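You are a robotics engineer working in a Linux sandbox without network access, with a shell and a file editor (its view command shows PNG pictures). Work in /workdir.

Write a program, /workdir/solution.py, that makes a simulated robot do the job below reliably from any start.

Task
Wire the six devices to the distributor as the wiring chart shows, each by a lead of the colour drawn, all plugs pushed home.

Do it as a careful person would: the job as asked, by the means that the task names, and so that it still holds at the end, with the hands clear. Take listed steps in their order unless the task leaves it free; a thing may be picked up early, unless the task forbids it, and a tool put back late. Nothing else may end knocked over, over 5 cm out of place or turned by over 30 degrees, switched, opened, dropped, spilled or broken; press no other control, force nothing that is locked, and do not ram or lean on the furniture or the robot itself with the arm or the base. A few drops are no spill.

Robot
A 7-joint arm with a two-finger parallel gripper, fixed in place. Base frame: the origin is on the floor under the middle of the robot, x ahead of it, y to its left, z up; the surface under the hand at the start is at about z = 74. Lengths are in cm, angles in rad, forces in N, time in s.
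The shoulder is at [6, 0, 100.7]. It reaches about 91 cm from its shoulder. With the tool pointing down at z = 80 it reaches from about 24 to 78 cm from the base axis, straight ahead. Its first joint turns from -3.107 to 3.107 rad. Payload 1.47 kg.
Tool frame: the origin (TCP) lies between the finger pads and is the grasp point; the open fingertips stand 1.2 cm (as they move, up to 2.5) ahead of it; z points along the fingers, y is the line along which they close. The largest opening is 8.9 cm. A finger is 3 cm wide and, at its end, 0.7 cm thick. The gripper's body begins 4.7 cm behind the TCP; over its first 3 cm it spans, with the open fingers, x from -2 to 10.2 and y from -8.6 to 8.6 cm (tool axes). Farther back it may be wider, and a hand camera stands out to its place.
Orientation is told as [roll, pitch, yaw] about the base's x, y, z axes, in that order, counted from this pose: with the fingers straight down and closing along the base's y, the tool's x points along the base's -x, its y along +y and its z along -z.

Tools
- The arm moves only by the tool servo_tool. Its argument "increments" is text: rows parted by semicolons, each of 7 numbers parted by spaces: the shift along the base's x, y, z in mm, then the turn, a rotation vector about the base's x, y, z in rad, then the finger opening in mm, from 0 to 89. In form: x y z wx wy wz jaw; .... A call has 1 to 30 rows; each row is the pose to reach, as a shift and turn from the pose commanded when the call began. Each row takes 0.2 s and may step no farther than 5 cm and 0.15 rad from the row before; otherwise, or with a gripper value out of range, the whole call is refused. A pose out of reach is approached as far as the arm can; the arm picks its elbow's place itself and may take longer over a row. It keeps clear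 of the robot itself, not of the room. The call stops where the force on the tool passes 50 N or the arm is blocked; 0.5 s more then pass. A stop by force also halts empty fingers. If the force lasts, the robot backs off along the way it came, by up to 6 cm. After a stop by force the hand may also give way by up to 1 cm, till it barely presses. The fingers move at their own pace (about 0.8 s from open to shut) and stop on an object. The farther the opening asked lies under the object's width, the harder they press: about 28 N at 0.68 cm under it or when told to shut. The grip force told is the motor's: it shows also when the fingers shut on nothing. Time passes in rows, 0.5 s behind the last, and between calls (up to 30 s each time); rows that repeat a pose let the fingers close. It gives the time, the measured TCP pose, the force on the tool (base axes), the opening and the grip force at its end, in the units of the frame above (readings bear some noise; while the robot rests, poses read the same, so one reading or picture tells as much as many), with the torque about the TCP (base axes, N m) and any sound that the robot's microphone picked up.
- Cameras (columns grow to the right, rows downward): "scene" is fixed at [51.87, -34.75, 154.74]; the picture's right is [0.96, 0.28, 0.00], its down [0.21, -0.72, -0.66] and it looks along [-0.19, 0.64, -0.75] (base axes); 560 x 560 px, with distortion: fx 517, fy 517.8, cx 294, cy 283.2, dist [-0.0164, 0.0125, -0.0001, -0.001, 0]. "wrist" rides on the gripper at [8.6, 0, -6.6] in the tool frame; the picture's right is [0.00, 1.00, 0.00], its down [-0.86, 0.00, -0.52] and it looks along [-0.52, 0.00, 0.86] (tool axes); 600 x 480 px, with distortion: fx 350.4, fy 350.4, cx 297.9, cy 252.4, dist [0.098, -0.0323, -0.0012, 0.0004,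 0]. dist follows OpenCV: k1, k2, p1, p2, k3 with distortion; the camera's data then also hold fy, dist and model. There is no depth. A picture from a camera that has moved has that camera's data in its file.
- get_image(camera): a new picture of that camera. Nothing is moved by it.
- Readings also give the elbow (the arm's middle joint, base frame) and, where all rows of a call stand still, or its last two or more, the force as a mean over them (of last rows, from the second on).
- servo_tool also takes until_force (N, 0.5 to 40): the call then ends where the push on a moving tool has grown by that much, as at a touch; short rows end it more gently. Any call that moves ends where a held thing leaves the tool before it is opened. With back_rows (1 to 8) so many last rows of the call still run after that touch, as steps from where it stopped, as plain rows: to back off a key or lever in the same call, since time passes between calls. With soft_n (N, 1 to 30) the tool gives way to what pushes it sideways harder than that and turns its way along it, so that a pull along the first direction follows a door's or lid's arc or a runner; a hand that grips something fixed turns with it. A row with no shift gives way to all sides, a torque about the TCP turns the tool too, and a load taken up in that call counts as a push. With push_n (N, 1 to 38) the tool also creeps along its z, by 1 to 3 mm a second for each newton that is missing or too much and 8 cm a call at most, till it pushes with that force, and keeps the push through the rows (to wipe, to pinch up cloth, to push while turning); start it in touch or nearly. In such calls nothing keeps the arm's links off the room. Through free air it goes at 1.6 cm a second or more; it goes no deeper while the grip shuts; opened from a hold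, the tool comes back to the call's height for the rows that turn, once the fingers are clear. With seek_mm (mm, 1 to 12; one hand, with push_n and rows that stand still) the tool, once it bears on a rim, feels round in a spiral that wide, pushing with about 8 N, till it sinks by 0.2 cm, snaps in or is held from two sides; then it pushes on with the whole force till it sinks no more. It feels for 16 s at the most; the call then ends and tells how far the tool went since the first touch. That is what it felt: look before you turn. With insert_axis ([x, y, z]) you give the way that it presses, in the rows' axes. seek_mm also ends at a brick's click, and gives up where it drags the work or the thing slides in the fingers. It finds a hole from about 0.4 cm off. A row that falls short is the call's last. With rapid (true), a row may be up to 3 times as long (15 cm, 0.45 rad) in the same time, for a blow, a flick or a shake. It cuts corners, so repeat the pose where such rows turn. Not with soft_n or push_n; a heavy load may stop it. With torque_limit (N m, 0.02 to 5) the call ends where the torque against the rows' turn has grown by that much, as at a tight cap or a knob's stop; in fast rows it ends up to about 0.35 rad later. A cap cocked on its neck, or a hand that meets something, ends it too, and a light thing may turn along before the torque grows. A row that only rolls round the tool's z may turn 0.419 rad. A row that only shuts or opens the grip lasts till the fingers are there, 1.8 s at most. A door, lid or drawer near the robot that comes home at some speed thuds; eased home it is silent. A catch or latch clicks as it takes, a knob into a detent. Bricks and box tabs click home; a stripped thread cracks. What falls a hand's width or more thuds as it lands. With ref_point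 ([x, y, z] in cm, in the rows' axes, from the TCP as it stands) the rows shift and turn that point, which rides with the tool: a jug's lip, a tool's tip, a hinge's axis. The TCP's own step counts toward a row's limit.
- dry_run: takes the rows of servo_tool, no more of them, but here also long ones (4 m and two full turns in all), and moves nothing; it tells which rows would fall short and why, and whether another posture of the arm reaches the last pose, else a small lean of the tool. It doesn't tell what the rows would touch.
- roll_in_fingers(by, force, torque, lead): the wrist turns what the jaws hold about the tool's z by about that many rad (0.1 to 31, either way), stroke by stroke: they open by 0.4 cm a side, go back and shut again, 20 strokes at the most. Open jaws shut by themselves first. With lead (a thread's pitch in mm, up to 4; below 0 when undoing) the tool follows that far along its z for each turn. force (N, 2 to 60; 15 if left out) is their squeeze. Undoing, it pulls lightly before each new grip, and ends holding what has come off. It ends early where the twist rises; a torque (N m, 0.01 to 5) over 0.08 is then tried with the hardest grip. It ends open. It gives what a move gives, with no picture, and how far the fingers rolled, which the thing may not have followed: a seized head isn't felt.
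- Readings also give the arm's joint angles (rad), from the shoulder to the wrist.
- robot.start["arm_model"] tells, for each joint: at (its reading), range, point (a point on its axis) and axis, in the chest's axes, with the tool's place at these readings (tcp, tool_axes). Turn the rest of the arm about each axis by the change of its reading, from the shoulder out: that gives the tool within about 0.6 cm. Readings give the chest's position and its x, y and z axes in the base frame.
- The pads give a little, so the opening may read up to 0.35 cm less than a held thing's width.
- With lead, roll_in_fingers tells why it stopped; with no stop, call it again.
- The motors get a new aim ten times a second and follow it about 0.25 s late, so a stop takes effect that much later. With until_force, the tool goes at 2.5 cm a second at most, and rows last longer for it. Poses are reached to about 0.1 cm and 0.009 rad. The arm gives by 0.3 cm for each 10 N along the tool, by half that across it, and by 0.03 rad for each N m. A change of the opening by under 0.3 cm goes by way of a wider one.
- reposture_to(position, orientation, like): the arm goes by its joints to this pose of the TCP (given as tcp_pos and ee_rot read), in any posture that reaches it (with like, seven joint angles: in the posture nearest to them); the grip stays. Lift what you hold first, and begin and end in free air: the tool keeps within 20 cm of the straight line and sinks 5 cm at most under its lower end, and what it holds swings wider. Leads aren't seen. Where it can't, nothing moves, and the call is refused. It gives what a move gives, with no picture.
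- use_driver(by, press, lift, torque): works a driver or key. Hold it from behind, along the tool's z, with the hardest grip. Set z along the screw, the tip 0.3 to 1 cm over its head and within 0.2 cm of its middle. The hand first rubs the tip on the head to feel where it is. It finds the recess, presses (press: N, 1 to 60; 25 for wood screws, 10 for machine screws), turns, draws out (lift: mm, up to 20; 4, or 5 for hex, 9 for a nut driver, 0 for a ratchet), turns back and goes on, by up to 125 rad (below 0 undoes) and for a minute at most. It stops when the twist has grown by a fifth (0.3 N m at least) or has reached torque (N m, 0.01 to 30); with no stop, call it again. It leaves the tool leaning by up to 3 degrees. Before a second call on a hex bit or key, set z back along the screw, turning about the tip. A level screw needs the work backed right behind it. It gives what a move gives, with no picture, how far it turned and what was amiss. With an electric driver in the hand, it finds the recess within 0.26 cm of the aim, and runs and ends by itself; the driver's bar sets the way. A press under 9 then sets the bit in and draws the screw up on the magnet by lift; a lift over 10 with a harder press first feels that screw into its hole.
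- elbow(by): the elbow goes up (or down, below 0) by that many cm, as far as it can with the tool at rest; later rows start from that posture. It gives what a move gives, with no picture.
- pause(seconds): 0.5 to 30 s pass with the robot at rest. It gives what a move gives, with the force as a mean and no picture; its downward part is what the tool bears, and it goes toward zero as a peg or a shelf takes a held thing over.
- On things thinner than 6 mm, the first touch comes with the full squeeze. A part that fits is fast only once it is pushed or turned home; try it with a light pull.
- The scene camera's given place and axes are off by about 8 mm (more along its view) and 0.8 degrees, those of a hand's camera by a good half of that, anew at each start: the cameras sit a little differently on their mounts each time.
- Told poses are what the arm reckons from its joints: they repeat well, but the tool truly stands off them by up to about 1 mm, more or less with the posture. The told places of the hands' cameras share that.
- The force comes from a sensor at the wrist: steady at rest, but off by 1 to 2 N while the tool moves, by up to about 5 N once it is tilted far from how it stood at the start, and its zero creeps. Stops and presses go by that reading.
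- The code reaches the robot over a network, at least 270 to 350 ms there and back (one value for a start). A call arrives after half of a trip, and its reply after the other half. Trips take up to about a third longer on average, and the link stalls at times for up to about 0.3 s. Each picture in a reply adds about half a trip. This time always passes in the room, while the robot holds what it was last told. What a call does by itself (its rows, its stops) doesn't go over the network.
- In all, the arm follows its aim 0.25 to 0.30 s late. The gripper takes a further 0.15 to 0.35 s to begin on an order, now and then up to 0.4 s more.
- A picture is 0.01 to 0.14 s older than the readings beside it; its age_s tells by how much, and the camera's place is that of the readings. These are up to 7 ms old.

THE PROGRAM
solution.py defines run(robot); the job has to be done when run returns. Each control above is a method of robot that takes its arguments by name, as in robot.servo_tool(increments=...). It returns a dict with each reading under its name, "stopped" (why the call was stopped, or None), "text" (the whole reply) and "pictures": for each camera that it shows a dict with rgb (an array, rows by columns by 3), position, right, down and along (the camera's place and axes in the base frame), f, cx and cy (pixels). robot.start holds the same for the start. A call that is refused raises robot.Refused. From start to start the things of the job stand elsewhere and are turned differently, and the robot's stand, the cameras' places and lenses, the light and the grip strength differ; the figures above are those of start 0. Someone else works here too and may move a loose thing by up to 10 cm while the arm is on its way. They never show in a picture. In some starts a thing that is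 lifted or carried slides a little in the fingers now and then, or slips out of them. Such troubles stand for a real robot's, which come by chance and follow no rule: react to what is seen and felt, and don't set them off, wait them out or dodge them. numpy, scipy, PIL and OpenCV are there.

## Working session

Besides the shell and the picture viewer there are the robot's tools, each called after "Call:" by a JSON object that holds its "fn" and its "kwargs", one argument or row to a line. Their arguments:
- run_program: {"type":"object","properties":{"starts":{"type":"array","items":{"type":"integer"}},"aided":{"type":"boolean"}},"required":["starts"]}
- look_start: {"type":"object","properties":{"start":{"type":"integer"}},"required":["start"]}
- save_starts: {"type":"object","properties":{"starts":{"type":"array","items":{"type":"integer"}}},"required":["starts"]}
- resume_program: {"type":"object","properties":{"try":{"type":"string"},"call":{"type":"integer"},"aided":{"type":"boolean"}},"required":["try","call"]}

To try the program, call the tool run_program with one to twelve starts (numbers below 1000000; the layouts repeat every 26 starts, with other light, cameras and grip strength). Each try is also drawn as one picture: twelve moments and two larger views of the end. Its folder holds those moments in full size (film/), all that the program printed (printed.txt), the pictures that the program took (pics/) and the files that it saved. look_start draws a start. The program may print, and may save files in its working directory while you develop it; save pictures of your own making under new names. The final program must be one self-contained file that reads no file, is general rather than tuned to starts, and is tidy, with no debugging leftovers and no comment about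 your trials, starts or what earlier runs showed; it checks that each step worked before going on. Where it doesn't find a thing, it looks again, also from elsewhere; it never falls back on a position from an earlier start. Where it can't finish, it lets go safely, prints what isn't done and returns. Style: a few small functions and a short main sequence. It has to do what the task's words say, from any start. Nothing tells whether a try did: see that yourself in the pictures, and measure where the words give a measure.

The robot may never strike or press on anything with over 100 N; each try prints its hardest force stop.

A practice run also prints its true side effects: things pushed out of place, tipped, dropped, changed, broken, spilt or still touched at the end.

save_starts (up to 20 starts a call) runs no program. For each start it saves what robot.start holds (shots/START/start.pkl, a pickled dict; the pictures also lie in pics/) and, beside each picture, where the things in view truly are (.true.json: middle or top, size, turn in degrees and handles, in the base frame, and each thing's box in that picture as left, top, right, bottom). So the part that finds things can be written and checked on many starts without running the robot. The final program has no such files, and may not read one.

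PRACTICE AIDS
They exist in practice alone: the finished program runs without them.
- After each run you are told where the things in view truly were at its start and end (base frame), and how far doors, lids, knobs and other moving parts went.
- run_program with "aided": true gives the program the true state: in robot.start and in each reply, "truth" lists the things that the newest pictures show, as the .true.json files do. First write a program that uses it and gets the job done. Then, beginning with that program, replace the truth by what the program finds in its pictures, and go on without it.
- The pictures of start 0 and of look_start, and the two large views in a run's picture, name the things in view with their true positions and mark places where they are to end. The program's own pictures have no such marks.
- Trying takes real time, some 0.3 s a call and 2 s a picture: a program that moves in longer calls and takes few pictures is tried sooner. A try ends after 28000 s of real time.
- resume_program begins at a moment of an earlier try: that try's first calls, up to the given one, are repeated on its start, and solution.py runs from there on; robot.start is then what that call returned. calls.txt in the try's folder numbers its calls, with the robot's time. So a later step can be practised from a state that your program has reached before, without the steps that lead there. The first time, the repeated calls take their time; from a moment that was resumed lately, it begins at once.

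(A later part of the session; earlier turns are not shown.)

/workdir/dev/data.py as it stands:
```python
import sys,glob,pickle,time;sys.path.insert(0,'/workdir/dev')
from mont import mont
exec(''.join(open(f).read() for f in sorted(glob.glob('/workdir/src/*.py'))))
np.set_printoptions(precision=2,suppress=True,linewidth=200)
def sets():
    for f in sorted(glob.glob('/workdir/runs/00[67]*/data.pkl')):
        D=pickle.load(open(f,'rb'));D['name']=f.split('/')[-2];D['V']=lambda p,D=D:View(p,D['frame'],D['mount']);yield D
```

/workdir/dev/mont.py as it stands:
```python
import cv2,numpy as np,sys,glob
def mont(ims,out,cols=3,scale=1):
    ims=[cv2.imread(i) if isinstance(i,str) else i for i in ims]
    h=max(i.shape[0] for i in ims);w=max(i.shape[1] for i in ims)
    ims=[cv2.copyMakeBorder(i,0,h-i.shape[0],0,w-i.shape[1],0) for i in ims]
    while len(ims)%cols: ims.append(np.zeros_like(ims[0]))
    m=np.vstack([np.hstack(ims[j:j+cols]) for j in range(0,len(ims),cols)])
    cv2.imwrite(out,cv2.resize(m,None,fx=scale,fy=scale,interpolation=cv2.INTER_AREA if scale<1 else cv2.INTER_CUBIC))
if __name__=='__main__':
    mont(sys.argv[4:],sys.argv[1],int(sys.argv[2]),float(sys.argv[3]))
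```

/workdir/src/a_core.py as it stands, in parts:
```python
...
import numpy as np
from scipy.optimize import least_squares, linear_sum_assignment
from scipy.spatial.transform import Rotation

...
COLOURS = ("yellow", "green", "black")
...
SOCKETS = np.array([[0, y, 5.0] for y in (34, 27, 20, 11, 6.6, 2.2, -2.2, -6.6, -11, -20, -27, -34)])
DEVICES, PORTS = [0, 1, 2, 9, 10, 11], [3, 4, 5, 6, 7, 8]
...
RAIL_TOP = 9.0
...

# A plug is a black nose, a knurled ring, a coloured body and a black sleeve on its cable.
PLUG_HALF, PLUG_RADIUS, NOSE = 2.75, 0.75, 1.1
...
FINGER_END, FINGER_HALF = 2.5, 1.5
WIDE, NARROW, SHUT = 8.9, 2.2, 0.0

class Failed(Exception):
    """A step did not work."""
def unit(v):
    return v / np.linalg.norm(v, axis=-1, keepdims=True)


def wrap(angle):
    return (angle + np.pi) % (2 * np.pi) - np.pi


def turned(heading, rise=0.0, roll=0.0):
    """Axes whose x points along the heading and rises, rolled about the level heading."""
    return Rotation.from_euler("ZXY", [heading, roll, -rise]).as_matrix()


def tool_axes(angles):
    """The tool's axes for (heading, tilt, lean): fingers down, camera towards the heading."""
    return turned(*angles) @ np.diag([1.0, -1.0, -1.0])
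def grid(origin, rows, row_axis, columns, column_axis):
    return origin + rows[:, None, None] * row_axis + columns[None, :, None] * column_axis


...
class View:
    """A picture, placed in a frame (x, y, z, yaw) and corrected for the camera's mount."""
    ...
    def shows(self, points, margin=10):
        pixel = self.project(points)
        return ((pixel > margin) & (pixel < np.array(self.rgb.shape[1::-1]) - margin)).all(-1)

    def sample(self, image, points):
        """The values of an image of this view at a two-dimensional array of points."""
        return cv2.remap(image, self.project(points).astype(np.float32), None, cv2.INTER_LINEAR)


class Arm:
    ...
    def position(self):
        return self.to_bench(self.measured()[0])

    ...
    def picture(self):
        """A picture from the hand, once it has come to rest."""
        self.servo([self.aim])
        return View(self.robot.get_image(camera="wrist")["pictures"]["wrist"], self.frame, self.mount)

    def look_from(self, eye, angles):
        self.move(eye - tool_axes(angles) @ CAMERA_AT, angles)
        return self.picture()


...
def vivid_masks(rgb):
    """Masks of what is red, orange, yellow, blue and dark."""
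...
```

View /workdir/tmp/m0.png

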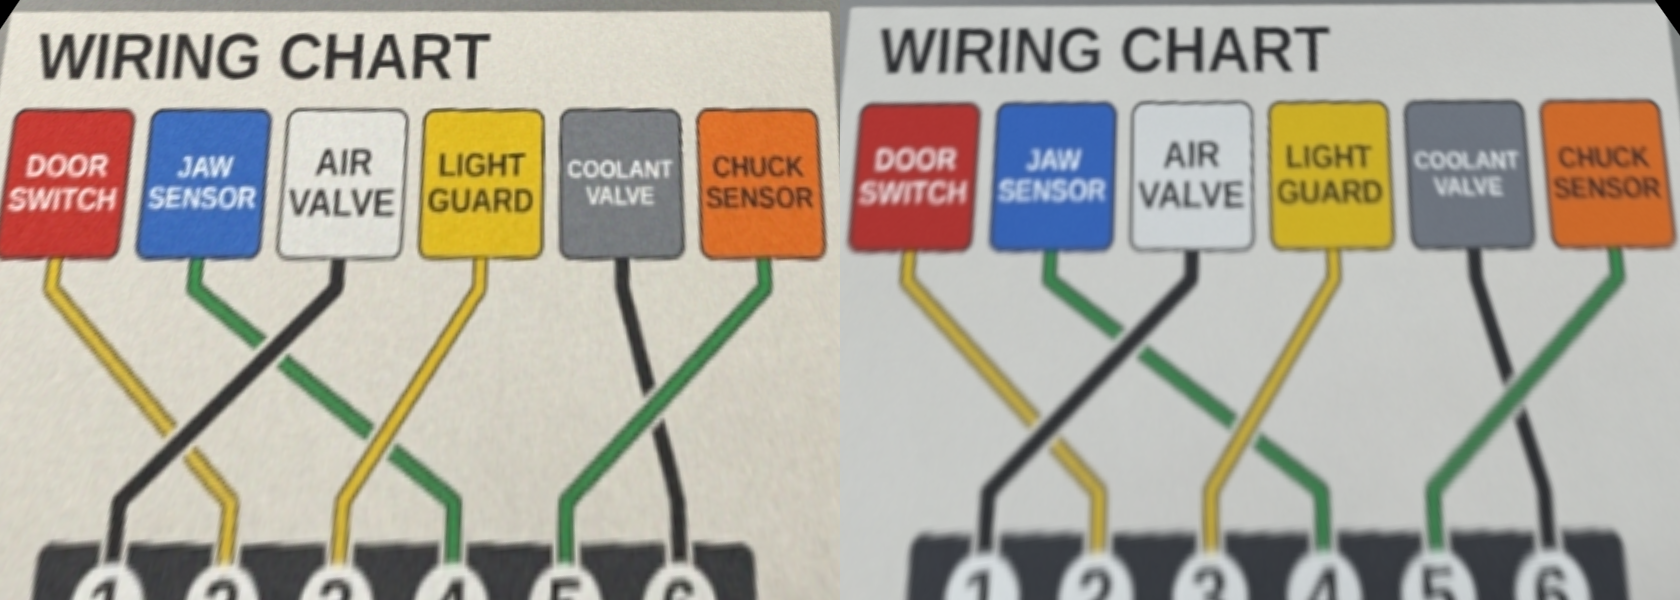

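```bash
cd /workdir; cat > src/b_see.py <<'EOF'
# ---------------------------------------------------------------- the chart

def ramp(values, low, high):
    return np.clip((values - low) / (high - low), 0, 1)


def lead_masks(rgb, size):
    """How yellow, green and black each pixel is, against a pale ground, for things under `size` wide."""
    image = cv2.GaussianBlur(rgb.astype(np.float32), (0, 0), 0.7) + 1
    pale = image[(image.min(2) > 0.6 * image.max(2)) & (image[..., 0] > 0.5 * np.percentile(image, 85))]
    red, green, blue = cv2.split(image / np.median(unit(pale), axis=0))
    yellow = ramp((np.minimum(red, green) - blue) / red, 0.15, 0.45)
    leaf = ramp((green - np.maximum(red, blue)) / green, 0.08, 0.25)
    kernel = np.ones((int(size) | 1,) * 2, np.uint8)
    ground = cv2.morphologyEx(cv2.blur(np.minimum(red, blue), (7, 7)), cv2.MORPH_CLOSE, kernel)
    black = ramp((2 * red - blue) / ground, 0.75, 0.3) * (1 - yellow) * (1 - leaf)
    return np.dstack([yellow, leaf, black]).astype(np.float32)


def chart_points(pose, left, up):
    """Points of a chart whose foot stands at (x, y, yaw)."""
    axes = turned(pose[2], -CHART_LEAN)
    return np.append(pose[:2], 0) + left[..., None] * axes[:, 1] + up[..., None] * axes[:, 2]


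def chart_poses(view):
    """The places where the chart may stand, going by its vivid device tiles."""
    height, back = TILE_UP * np.cos(CHART_LEAN), TILE_UP * np.sin(CHART_LEAN)
    places = grid(height * Z, np.arange(12, 42, 0.1), X, np.arange(-40, 40, 0.1), Y)
    tiles = []
    for mask in cv2.split(view.sample(vivid_masks(view.rgb)[..., :4].astype(np.uint8), places)):
        outlines, _ = cv2.findContours(cv2.erode(mask, np.ones((3, 7))), cv2.RETR_EXTERNAL, cv2.CHAIN_APPROX_NONE)
        solid = [outline for outline in outlines if cv2.contourArea(outline) > 300]
        if solid:
            column, row = cv2.minAreaRect(np.concatenate(solid))[0]
            tiles.append(places[int(row), int(column)])
    if len(tiles) < 3:
        return []
    tiles = np.array(sorted(tiles, key=lambda tile: tile[1]))
    yaw = -np.arctan(np.polyfit(tiles[:, 1], tiles[:, 0], 1)[0])
    return [np.append((tiles[1] - turned(yaw) @ [back + x, left + y, 0])[:2], yaw + turn)
            for left, x, y, turn in product(TILES_LEFT, (-0.8, -0.4, 0, 0.4, 0.8), (-0.3, 0, 0.3), (-0.02, 0, 0.02))]


def follow_lines(view, masks, pose):
    """How well the chart's lines fit a pose, and the port and colour of each tile's line."""
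    part = np.linspace(0, 1, 25)
    left = (TILES_LEFT[:, None, None] * (1 - part) + NUMBERS_LEFT[:, None] * part).reshape(36, -1)
    points = chart_points(pose, left, np.interp(part, [0, 1], BENDS_UP))
    cover = view.sample(masks, points).mean(1).reshape(6, 6, 3)
    tiles, ports = linear_sum_assignment(-cover.max(2))
    fits = cover.max(2)[tiles, ports]
    return (fits.mean() + fits.min()) / 2, pose, ports, cover[tiles, ports].argmax(1)


def match_devices(arm, view, pose, sightings):
    """For each tile of the chart, the socket of the device that has its colour."""
    def paint(source, points):
        return np.median(source.sample(source.rgb, points).reshape(-1, 3), axis=0)

    def relative(colours):
        colours = np.array(colours)
        return np.c_[unit(colours), 0.3 * np.log(colours.sum(1) / colours.sum(1).mean())]

    across, along = np.meshgrid(np.linspace(-1.8, 1.8, 9), [-2.6, -2.2, 2.2, 2.6])
    tiles = [paint(view, chart_points(pose, left + across, TILE_UP + along)) for left in TILES_LEFT]
    top = grid(RAIL_TOP * Z, np.linspace(0.4, 4, 9), X, np.linspace(-2, 2, 9), Y)
    devices = []
    for socket in DEVICES:
        views = [View(picture, arm.frame, arm.mount) for picture, index, _ in sightings if index == socket]
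        nearest = min(views + [view], key=lambda seen: abs(seen.position[1] - SOCKETS[socket, 1]))
        devices.append(paint(nearest, top + SOCKETS[socket] * Y))
    _, order = linear_sum_assignment(np.linalg.norm(relative(tiles)[:, None] - relative(devices), axis=2))
    return [DEVICES[index] for index in order]


def read_chart(arm, sightings):
    """The connections drawn, each as (colour, its two sockets from left to right)."""
    for x, y in ((-3, -2), (-5, 6), (-5, -10), (0, 14), (0, -18)):
        view = arm.look_from([x, y, 52], [0, 0.85, 0])
        masks = lead_masks(view.rgb, 31)
        readings = [follow_lines(view, masks, pose) for pose in chart_poses(view)]
        fit, pose, ports, colours = max(readings, key=lambda reading: reading[0], default=[0] * 4)
        if fit > 0.65:
            devices = match_devices(arm, view, pose, sightings)
            return [(colour, sorted((device, PORTS[port]))) for colour, device, port in zip(colours, devices, ports)]
    raise Failed("the wiring chart could not be read")


# ---------------------------------------------------------------- plugs

@dataclass
class Plug:
    colour: int
    centre: np.ndarray
    heading: float
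    rise: float = 0.0
    fit: float = 1.0

    @property
    def axes(self):
        return turned(self.heading, self.rise)

    def at(self, along):
        return self.centre + along * self.axes[:, 0]


def plug_radius(along):
    return np.interp(along, [-2.76, -2.75, -1.66, -1.65, 1.65, 1.66, 2.75, 2.76],
                     [0.22, 0.28, 0.5, PLUG_RADIUS, PLUG_RADIUS, 0.44, 0.44, -0.1])


def plug_pattern(colour, along, across):
    """Weights that sum the colour masks round a plug to 1, and those of anything else to less."""
    outside = np.abs(across) - plug_radius(along)
    inside = outside < 0
    own, black = np.eye(3)[colour], np.eye(3)[2]
    parts = ((inside & (along > 1.65), 0.3 * black),
             (inside & (along > -1.65) & (along < 0.45), 0.4 * own),
             (inside & (along > -2.75) & (along < -1.65), 0.2 * black),
             (inside & (along < -2.75), 0.1 * own),
             (inside & (along > 0.55) & (along < 1.55), -0.15 * black),
             (~inside & (along > 1.65) & (np.abs(across) < 0.8), -0.3 * np.maximum(own, black)),
             (~inside & (np.abs(along) < 1.65) & (outside < 0.35), -0.25 * own),
             (~inside & (along < -1.65) & (outside < 0.35), -0.2 * np.maximum(own, black)))
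    within = (along > -3.4) & (along < 3.15)
    return sum((part & within)[..., None] * weight / (part & within).sum() for part, weight in parts)


def bench_masks(view):
    """The view's colour masks, worked out once."""
    if view.masks is None:
        view.masks = lead_masks(view.rgb, 4.0 * view.picture["f"] / min(view.position[2], 38))
    return view.masks


def in_open_view(view, points):
    """Whether points show in a hand picture, clear of the open fingers."""
    return view.shows(points, 3) & (view.project(points)[..., 1] < view.finger_row)


def plug_fit(view, plug):
    """How well a view shows a plug at a pose, up to 1."""
    axis = plug.axes[:, 0]
    side = unit(np.cross(view.position - plug.centre, axis))
    bulge = np.sqrt(np.maximum(plug_radius(ALONG).clip(0) ** 2 - ACROSS ** 2, 0))
    points = plug.centre + np.dstack([ALONG, ACROSS, bulge]) @ [axis, side, np.cross(axis, side)]
    return float((view.sample(bench_masks(view), points) * PATTERNS[plug.colour]).sum())


def refine(views, plug, free):
    """The plug moved to its best fit; `free` are the steps allowed in (x, y, z, heading, rise)."""
    def moved(amounts):
        change = amounts @ free
        return replace(plug, centre=plug.centre + change[:3], heading=plug.heading + change[3],
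                       rise=plug.rise + change[4])

    def misfit(amounts):
        return -np.mean([plug_fit(view, moved(amounts)) for view in views])

    start = np.vstack([np.zeros(len(free)), np.eye(len(free))])
    best = minimize(misfit, start[0], method="Nelder-Mead",
                    options=dict(initial_simplex=start, xatol=0.05, fatol=0.002))
    return replace(moved(best.x), fit=-best.fun)


def find_plugs(view, low, high, colours=range(3)):
    """The plugs that lie on the bench between two corners."""
    step = 0.15
    places = grid(PLUG_RADIUS * Z, np.arange(low[0] - 4, high[0] + 4, step), X,
                  np.arange(low[1] - 4, high[1] + 4, step), Y)
    visible = in_open_view(view, places) & (places[..., 0] < 0)
    masks = cv2.split(view.sample(bench_masks(view), places) * visible[..., None])
    wanted = ((places[..., :2] >= low[:2]) & (places[..., :2] <= high[:2])).all(2)
    ticks = np.arange(-24, 25) * step
    headings = np.arange(-np.pi, np.pi, np.pi / 24)
    plugs = []
    for colour in colours:
        scores = []
        for heading in headings:
            along, across, _ = np.moveaxis(grid(0, ticks, X, ticks, Y) @ turned(heading), -1, 0)
            pattern = plug_pattern(colour, along, across)
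            scores.append(sum(cv2.filter2D(masks[c], -1, pattern[..., c]) for c in {colour, 2}))
        best, turn = np.max(scores, axis=0), np.argmax(scores, axis=0)
        peaks = (best > 0.33) & (best == cv2.dilate(best, np.ones((9, 9)))) & wanted
        plugs += [refine([view], Plug(colour, place, heading), LYING)
                  for place, heading in zip(places[peaks], headings[turn[peaks]])]
    return [plug for plug in plugs if in_open_view(view, np.array([plug.at(3), plug.at(-3)])).all()]


def distinct(plugs):
    """The plugs by falling fit, without those that stand in a better one's place."""
    kept = []
    for plug in sorted(plugs, key=lambda plug: -plug.fit):
        offsets = [np.abs((plug.centre - other.centre) @ other.axes) for other in kept]
        if not any(along < 3.8 and across < 1.0 for along, across, _ in offsets):
            kept.append(plug)
    return kept


ALONG, ACROSS = np.meshgrid(np.arange(-3.375, 3.15, 0.05), np.arange(-1.075, 1.1, 0.05))
PATTERNS = [plug_pattern(colour, ALONG, ACROSS) for colour in range(3)]
ANYHOW = np.diag([0.15, 0.15, 0.15, 0.06, 0.06])
LYING = ANYHOW[[0, 1, 3]]


EOF
python3 - <<'EOF'
p='src/a_core.py';s=open(p).read()
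s=s.replace("linear_sum_assignment\n","linear_sum_assignment, minimize\n",1)
s=s.replace("# A plug is a","""# The chart, from the middle of its foot: device tiles above, port numbers below, bent lines between.
CHART_LEAN, TILE_UP, BENDS_UP = 0.524, 22.9, (17.5, 9.4)
TILES_LEFT, NUMBERS_LEFT = np.arange(2.5, -3, -1) * 6.86, np.arange(2.5, -3, -1) * 5.04

# A plug is a""")
s=s.replace("""as_matrix()

    def project""","""as_matrix()
        self.finger_row = picture["cy"] + picture["f"] * ((FINGER_SEEN[0] - mount[1]) / (FINGER_SEEN[1] - mount[2]))
        self.masks = None

    def project""")
s=s.replace("WIDE, NARROW","FINGER_SEEN = (2.0, 10.5)  # the open fingertips, down and along from the camera\nWIDE, NARROW",1)
open(p,'w').write(s)
EOF
cat > /tmp/t.py <<'EOF'
exec(open('dev/data.py').read())
ims=[];ch=[]
for D in sets():
  class A: frame=D['frame'];mount=D['mount'];look_from=lambda s,a,b:D['V'](D['chart'])
  v=A().look_from(0,0);m=lead_masks(v.rgb,31)
  r=max([follow_lines(v,m,p) for p in chart_poses(v)],key=lambda r:r[0])
  print(D['name'],round(r[0],2),r[1],[(int(c),s) for c,s in read_chart(A(),D['sight'])])
  t=time.time();P=[]
  for p in D['survey']:
    v=D['V'](p);y=v.position[1];P+=find_plugs(v,np.array([-34,y-24]),np.array([0,y+24]))
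  P=distinct(P)
  print('  ',round(time.time()-t,1),[np.array([p.fit for p in P if p.colour==c]) for c in range(3)])
  for T,pics in D['close']:
    V=[D['V'](p) for p in pics];c=(T['centre']-D['frame'][:3])@turned(D['frame'][3]);h=wrap(np.radians(T['yaw']+90)-D['frame'][3]);col=COLOURS.index(T['name'].split()[0])
    s=min(P,key=lambda p:np.linalg.norm(p.centre-c))
    q=distinct(find_plugs(V[0],c-1.5,c+1.5,[col]))[0];q=refine(V,q,ANYHOW)
    print('    ',col,(s.centre-c)[:2],round(s.heading-h,2),'|',round(q.fit,2),(q.centre-c)@turned(h),round(q.heading-h,2),round(np.degrees(q.rise),1),90-T['tilt'])
  v=D['V'](D['close'][0][1][0]);ims.append((bench_masks(v)[:340]*255).astype(np.uint8))
  v=D['V'](D['survey'][1]);im=(bench_masks(v)[:380]*255).astype(np.uint8);im[int(v.finger_row)]=255;ch.append(im)
mont(ims[1:3]+ims[7:8]+ch[:6],'tmp/m0.png',3)
EOF
python3 /tmp/t.py
```

```text
<string>:44: RuntimeWarning: invalid value encountered in divide
<string>:374: RuntimeWarning: invalid value encountered in divide
Traceback (most recent call last):
  File "/tmp/t.py", line 7, in <module>
    print(D['name'],round(r[0],2),r[1],[(int(c),s) for c,s in read_chart(A(),D['sight'])])
                                                              ~~~~~~~~~~^^^^^^^^^^^^^^^^
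  File "<string>", line 396, in read_chart
  File "<string>", line 384, in match_devices
ValueError: matrix contains invalid numeric entries
```

View /workdir/tmp/m0.png

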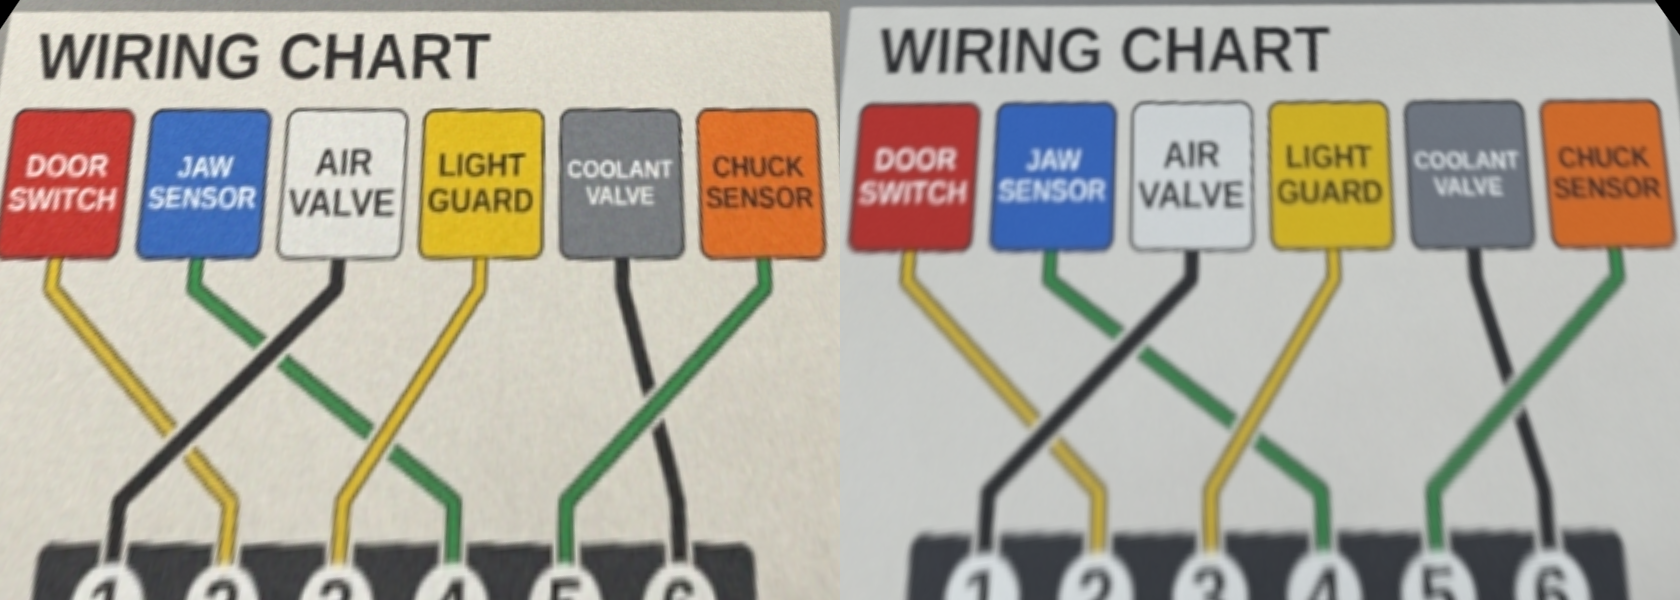

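```bash
cd /workdir && ls && cat src/a_core.py
```

```text
dev
pics
runs
shots
solution.py
src
start0
tmp
"""Wire six devices to the distributor as the wiring chart shows.

Lengths are in cm. Work is done in the bench frame: its origin is on the bench under the middle
of the distributor's face, x points into the sockets, y to the left along the rail, z up.
"""
from dataclasses import dataclass, field, replace
from itertools import combinations, permutations, product

import cv2
import numpy as np
from scipy.optimize import least_squares, linear_sum_assignment, minimize
from scipy.spatial.transform import Rotation

X, Y, Z = np.eye(3)
COLOURS = ("yellow", "green", "black")

# The rail, from left to right: three devices, the distributor's six ports, three devices.
SOCKETS = np.array([[0, y, 5.0] for y in (34, 27, 20, 11, 6.6, 2.2, -2.2, -6.6, -11, -20, -27, -34)])
DEVICES, PORTS = [0, 1, 2, 9, 10, 11], [3, 4, 5, 6, 7, 8]
RING_RADII = (0.5, 0.72, 1.0)
RAIL_TOP = 9.0
BENCH_Z = 74.0

# The chart, from the middle of its foot: device tiles above, port numbers below, bent lines between.
CHART_LEAN, TILE_UP, BENDS_UP = 0.524, 22.9, (17.5, 9.4)
TILES_LEFT, NUMBERS_LEFT = np.arange(2.5, -3, -1) * 6.86, np.arange(2.5, -3, -1) * 5.04

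# A plug is a black nose, a knurled ring, a coloured body and a black sleeve on its cable.
PLUG_HALF, PLUG_RADIUS, NOSE = 2.75, 0.75, 1.1
CABLE_LENGTH = 36.0

# The hand, in the tool frame.
CAMERA_AT = np.array([8.65, 0, -6.7])
FINGER_END, FINGER_HALF = 2.5, 1.5
FINGER_SEEN = (2.0, 10.5)  # the open fingertips, down and along from the camera
WIDE, NARROW, SHUT = 8.9, 2.2, 0.0


class Failed(Exception):
    """A step did not work."""


def unit(v):
    return v / np.linalg.norm(v, axis=-1, keepdims=True)


def wrap(angle):
    return (angle + np.pi) % (2 * np.pi) - np.pi


def turned(heading, rise=0.0, roll=0.0):
    """Axes whose x points along the heading and rises, rolled about the level heading."""
    return Rotation.from_euler("ZXY", [heading, roll, -rise]).as_matrix()


def tool_axes(angles):
    """The tool's axes for (heading, tilt, lean): fingers down, camera towards the heading."""
    return turned(*angles) @ np.diag([1.0, -1.0, -1.0])


def grid(origin, rows, row_axis, columns, column_axis):
    return origin + rows[:, None, None] * row_axis + columns[None, :, None] * column_axis


# ---------------------------------------------------------------- camera and arm

class View:
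    """A picture, placed in a frame (x, y, z, yaw) and corrected for the camera's mount."""

    def __init__(self, picture, frame, mount=np.zeros(6)):
        self.picture = picture
        self.rgb = picture["rgb"]
        told = np.stack([picture["right"], picture["down"], picture["along"]], axis=1)
        to_frame = turned(frame[3]).T
        self.position = to_frame @ (picture["position"] + told @ mount[:3] - frame[:3])
        self.axes = to_frame @ told @ Rotation.from_rotvec(mount[3:]).as_matrix()
        self.finger_row = picture["cy"] + picture["f"] * ((FINGER_SEEN[0] - mount[1]) / (FINGER_SEEN[1] - mount[2]))
        self.masks = None

    def project(self, points):
        lens = self.picture
        local = (points - self.position) @ self.axes
        x, y = np.moveaxis(local[..., :2] / np.maximum(local[..., 2:], 0.1), -1, 0)
        k1, k2, p1, p2, k3 = lens.get("dist", np.zeros(5))
        r2 = np.minimum(x * x + y * y, 1.5)
        gain = 1 + r2 * (k1 + r2 * (k2 + r2 * k3))
        u = x * gain + 2 * p1 * x * y + p2 * (r2 + 2 * x * x)
        v = y * gain + 2 * p2 * x * y + p1 * (r2 + 2 * y * y)
        return np.stack([lens["cx"] + lens["f"] * u, lens["cy"] + lens.get("fy", lens["f"]) * v], -1)

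    def shows(self, points, margin=10):
        pixel = self.project(points)
        return ((pixel > margin) & (pixel < np.array(self.rgb.shape[1::-1]) - margin)).all(-1)

    def sample(self, image, points):
        """The values of an image of this view at a two-dimensional array of points."""
        return cv2.remap(image, self.project(points).astype(np.float32), None, cv2.INTER_LINEAR)


class Arm:
    """The robot, driven and read in the bench frame."""

    def __init__(self, robot):
        self.robot = robot
        self.reading = robot.start
        self.frame = np.array([0, 0, BENCH_Z, 0])
        self.mount = np.zeros(6)
        self.jaw = WIDE
        self.sounds = ""
        self.aim = self.measured()
        self.base_shoulder = np.add(self.reading["chest position"], self.reading["arm_model"]["point"][1])
        x, y, _ = self.aim[0] - self.base_shoulder
        unwound = np.arctan2(y, x) - self.reading["joint angles"][6]
        heading = np.arctan2(self.aim[1][1, 0], self.aim[1][0, 0])
        self.base_angles = np.array([unwound + wrap(heading - unwound), 0, 0])

    def measured(self):
        turn = Rotation.from_euler("xyz", self.reading["ee_rot"]).as_matrix()
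        return np.array(self.reading["tcp_pos"], float), turn @ np.diag([-1.0, 1.0, -1.0])

    def to_bench(self, point):
        return (point - self.frame[:3]) @ turned(self.frame[3])

    @property
    def position(self):
        return self.to_bench(self.measured()[0])

    @property
    def axes(self):
        return turned(self.frame[3]).T @ self.measured()[1]

    @property
    def angles(self):
        return self.base_angles - X * self.frame[3]

    @property
    def shoulder(self):
        return self.to_bench(self.base_shoulder)

    @property
    def force(self):
        return np.array(self.reading["contact_force"]) @ turned(self.frame[3])

    @property
    def gap(self):
        return self.reading["finger_gap"]

    def note(self, reading, aim):
        """Take in a reply; tell whether the call ran to its end."""
        self.reading = reading
        self.sounds += " " + str(reading.get("heard", ""))
        arrived = not reading["stopped"] and np.linalg.norm(self.measured()[0] - aim[0]) < 1.0
        self.aim = aim if arrived else self.measured()
        return arrived

    def servo(self, poses, **options):
        rows = [[*(10 * (position - self.aim[0])),
                 *Rotation.from_matrix(axes @ self.aim[1].T).as_rotvec(), 10 * self.jaw]
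                for position, axes in poses]
        text = "; ".join(" ".join(f"{value:.4f}" for value in row) for row in rows)
        return self.note(self.robot.servo_tool(increments=text, **options), poses[-1])

    def move(self, position, angles=None, step=4.0, **options):
        """Go straight to a pose, by `step` a row; tell whether the tool got there."""
        start, first = self.aim[0], self.base_angles
        shift = self.frame[:3] + turned(self.frame[3]) @ position - start
        turn = np.zeros(3) if angles is None else angles - self.angles
        count = int(max(np.linalg.norm(shift) / step, np.abs(turn).sum() / 0.13)) + 1
        parts = np.arange(1, count + 1) / count
        for chunk in np.array_split(parts, (count + 21) // 22):
            if not self.servo([(start + t * shift, tool_axes(first + t * turn)) for t in chunk], **options):
                heading, lean, dip = Rotation.from_matrix(self.aim[1] * [1, -1, -1]).as_euler("ZXY")
                near = first[0] + chunk.mean() * turn[0]
                self.base_angles = np.array([near + wrap(heading - near), -dip, lean])
                return False
        self.base_angles = first + turn
        return True

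    def shift(self, by, **options):
        return self.move(self.to_bench(self.aim[0]) + by, **options)

    def grip(self, opening):
        self.jaw = opening
        self.servo([self.aim] * 2)

    def unwind(self):
        """Go back to the plain elbow-up posture if the arm has drifted from it."""
        joints = self.reading["joint angles"]
        if abs(joints[2]) < 0.6 and abs(joints[4]) < 1.0 and joints[5] > 0:
            return
        x, y, _ = self.aim[0] - self.base_shoulder
        bearing = float(np.arctan2(y, x))
        like = [bearing, 0, 0, 2, 0, 1, float(wrap(bearing - self.base_angles[0]))]
        try:
            self.note(self.robot.reposture_to(position=self.reading["tcp_pos"], like=like,
                                              orientation=self.reading["ee_rot"]), self.measured())
        except self.robot.Refused:
            self.note(self.robot.elbow(by=30), self.aim)

    def picture(self):
        """A picture from the hand, once it has come to rest."""
        self.servo([self.aim])
        return View(self.robot.get_image(camera="wrist")["pictures"]["wrist"], self.frame, self.mount)

    def look_from(self, eye, angles):
        self.move(eye - tool_axes(angles) @ CAMERA_AT, angles)
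        return self.picture()


# ---------------------------------------------------------------- the rail

def vivid_masks(rgb):
    """Masks of what is red, orange, yellow, blue and dark."""
    hue, saturation, value = cv2.split(cv2.cvtColor(cv2.GaussianBlur(rgb, (0, 0), 1), cv2.COLOR_RGB2HSV))
    hue = (hue + 20.0) % 180 - 20
    level = np.percentile(value, 70)
    vivid = (saturation > 120) & (value > 0.4 * level)
    masks = [vivid & (hue > low) & (hue <= high) for low, high in ((-10, 5), (5, 17), (17, 35), (98, 118))]
    return np.dstack(masks + [(value < 0.5 * level) & (saturation < 110)])


def spot_rail(view):
    """The bench frame to a few cm, from the scene camera: a dark box between coloured ones."""
    masks = cv2.GaussianBlur(vivid_masks(view.rgb).astype(np.float32), (0, 0), 1.5)
    colours, dark = masks[..., :4].copy(), masks[..., 4].copy()
    places = grid(BENCH_Z * Z, np.arange(-90.0, 90), X, np.arange(-90.0, 90), Y)
    places = places[(view.sample(dark, places + 5 * Z) > 0.3) & (np.hypot(*places.T[:2]).T < 90)]
    corners = np.array([[0.3, 1.5, 1], [0.3, -1.5, 1], [3.8, 1.5, RAIL_TOP], [3.8, -1.5, RAIL_TOP]])
    model = (SOCKETS[:, None] * Y + corners).reshape(-1, 3)
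    best, frame = 2.5, None
    for yaw in np.arange(-np.pi, np.pi, 0.02):
        facing = places[places @ turned(yaw)[:, 0] > 35]
        if len(facing):
            points = facing[:, None] + model @ turned(yaw).T
            devices = view.sample(colours, points).reshape(-1, 12, 4, 4).mean(2)[:, DEVICES]
            box = view.sample(dark, points).reshape(-1, 12, 4)[:, PORTS]
            score = devices.max(1).sum(1) + 2 * box.mean((1, 2))
            if score.max() > best:
                best, frame = score.max(), np.append(facing[score.argmax()], yaw)
    return frame


def find_ring(view, near):
    """The pixel at the middle of the socket's ring near a point of the rail's face, or None."""
    step, span, half = 0.05, 56, 24
    ticks = np.arange(-span, span + 1) * step
    patch = view.sample(view.rgb, grid(near, ticks, Z, ticks, Y)).astype(np.float32)
    patch = cv2.GaussianBlur(patch, (0, 0), 1)
    edges = ((cv2.Sobel(patch, -1, 1, 0) + 1j * cv2.Sobel(patch, -1, 0, 1)) ** 2).sum(2)
    edges /= np.sqrt(np.abs(edges)) + 1e-6
    offset = (ticks[None] + 1j * ticks[:, None])[span - half:span + half + 1, span - half:span + half + 1]
    rings = sum(np.exp(-0.5 * ((np.abs(offset) - radius) / 0.06) ** 2) for radius in RING_RADII)
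    pair = [np.dstack([z.real, z.imag]).astype(np.float32)
            for z in (edges, rings * np.exp(2j * np.angle(offset)))]
    score = cv2.resize(cv2.matchTemplate(*pair, cv2.TM_CCORR_NORMED), None, fx=5, fy=5,
                       interpolation=cv2.INTER_CUBIC)
    _, best, _, peak = cv2.minMaxLoc(score)
    y, z = ((np.array(peak) - 2) / 5 + half - span) * step
    return view.project(near + y * Y + z * Z) if best > 0.5 else None


def sight_sockets(view, shift=np.zeros(3)):
    """(picture, socket, pixel) for each socket found in a view."""
    found = [(view.picture, index, find_ring(view, place))
             for index, place in enumerate(SOCKETS + shift) if view.shows(place, 15)]
    return [sighting for sighting in found if sighting[2] is not None]


def fit_frame(arm, sightings):
    """Fit the bench frame and the hand camera's mount to sockets; give the typical miss in pixels."""
    def misses(values):
        views = {id(picture): picture for picture, _, _ in sightings}
        views = {key: View(picture, values[:4], values[4:]) for key, picture in views.items()}
        pixels = [views[id(picture)].project(SOCKETS[index]) - pixel for picture, index, pixel in sightings]
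        return np.concatenate(pixels + [values[4:7], 60 * values[7:], values[2:3] - BENCH_Z])

    fit = least_squares(misses, np.append(arm.frame, arm.mount), loss="soft_l1", x_scale="jac")
    arm.frame, arm.mount = fit.x[:4], fit.x[4:]
    return np.median(np.abs(fit.fun))


def locate_rail(arm):
    """Find the sockets, and the camera's true mount, by looking at them from all round."""
    for attempt in range(4):
        frame = spot_rail(View(arm.robot.get_image(camera="scene")["pictures"]["scene"], np.zeros(4)))
        if frame is None:
            arm.move(arm.shoulder + turned(0.4 * (-1) ** attempt) @ unit(arm.position - arm.shoulder) * 32
                     + 15 * Z)
            continue
        arm.frame, arm.mount = frame, np.zeros(6)
        side = np.sign(arm.angles[0])
        view = arm.look_from([-20, 3 * attempt * (-1) ** attempt, 32 + attempt], [2.3 * side, 0, 0])
        sightings = max((sight_sockets(view, np.array([x, y, 0]))
                         for x, y in product((0, -1.5, 1.5, -3, 3, -5, 5), (0, -2, 2, -4, 4, -6, 6))), key=len)
        if len(sightings) < 5:
            continue
        fit_frame(arm, sightings)
        for eye, angles in (([-11, -4 * side, 24], [1.4 * side, 0.3, 0]),
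                            ([-11, 26 * side, 27], [0, 0.5, 0]),
                            ([-11, 0, 30], [0, 0.45, 0]),
                            ([-16, 0, 26], [-2.3 * side, 0, 0]),
                            ([-11, 4 * side, 24], [-1.4 * side, 0.3, 0]),
                            ([-11, -26 * side, 27], [0, 0.5, 0])):
            arm.unwind()
            sightings += sight_sockets(arm.look_from(eye, angles))
            miss = fit_frame(arm, sightings)
        if miss < 1.0 and len({index for _, index, _ in sightings}) >= 11:
            return sightings
    raise Failed("the rail with its sockets was not found")
```

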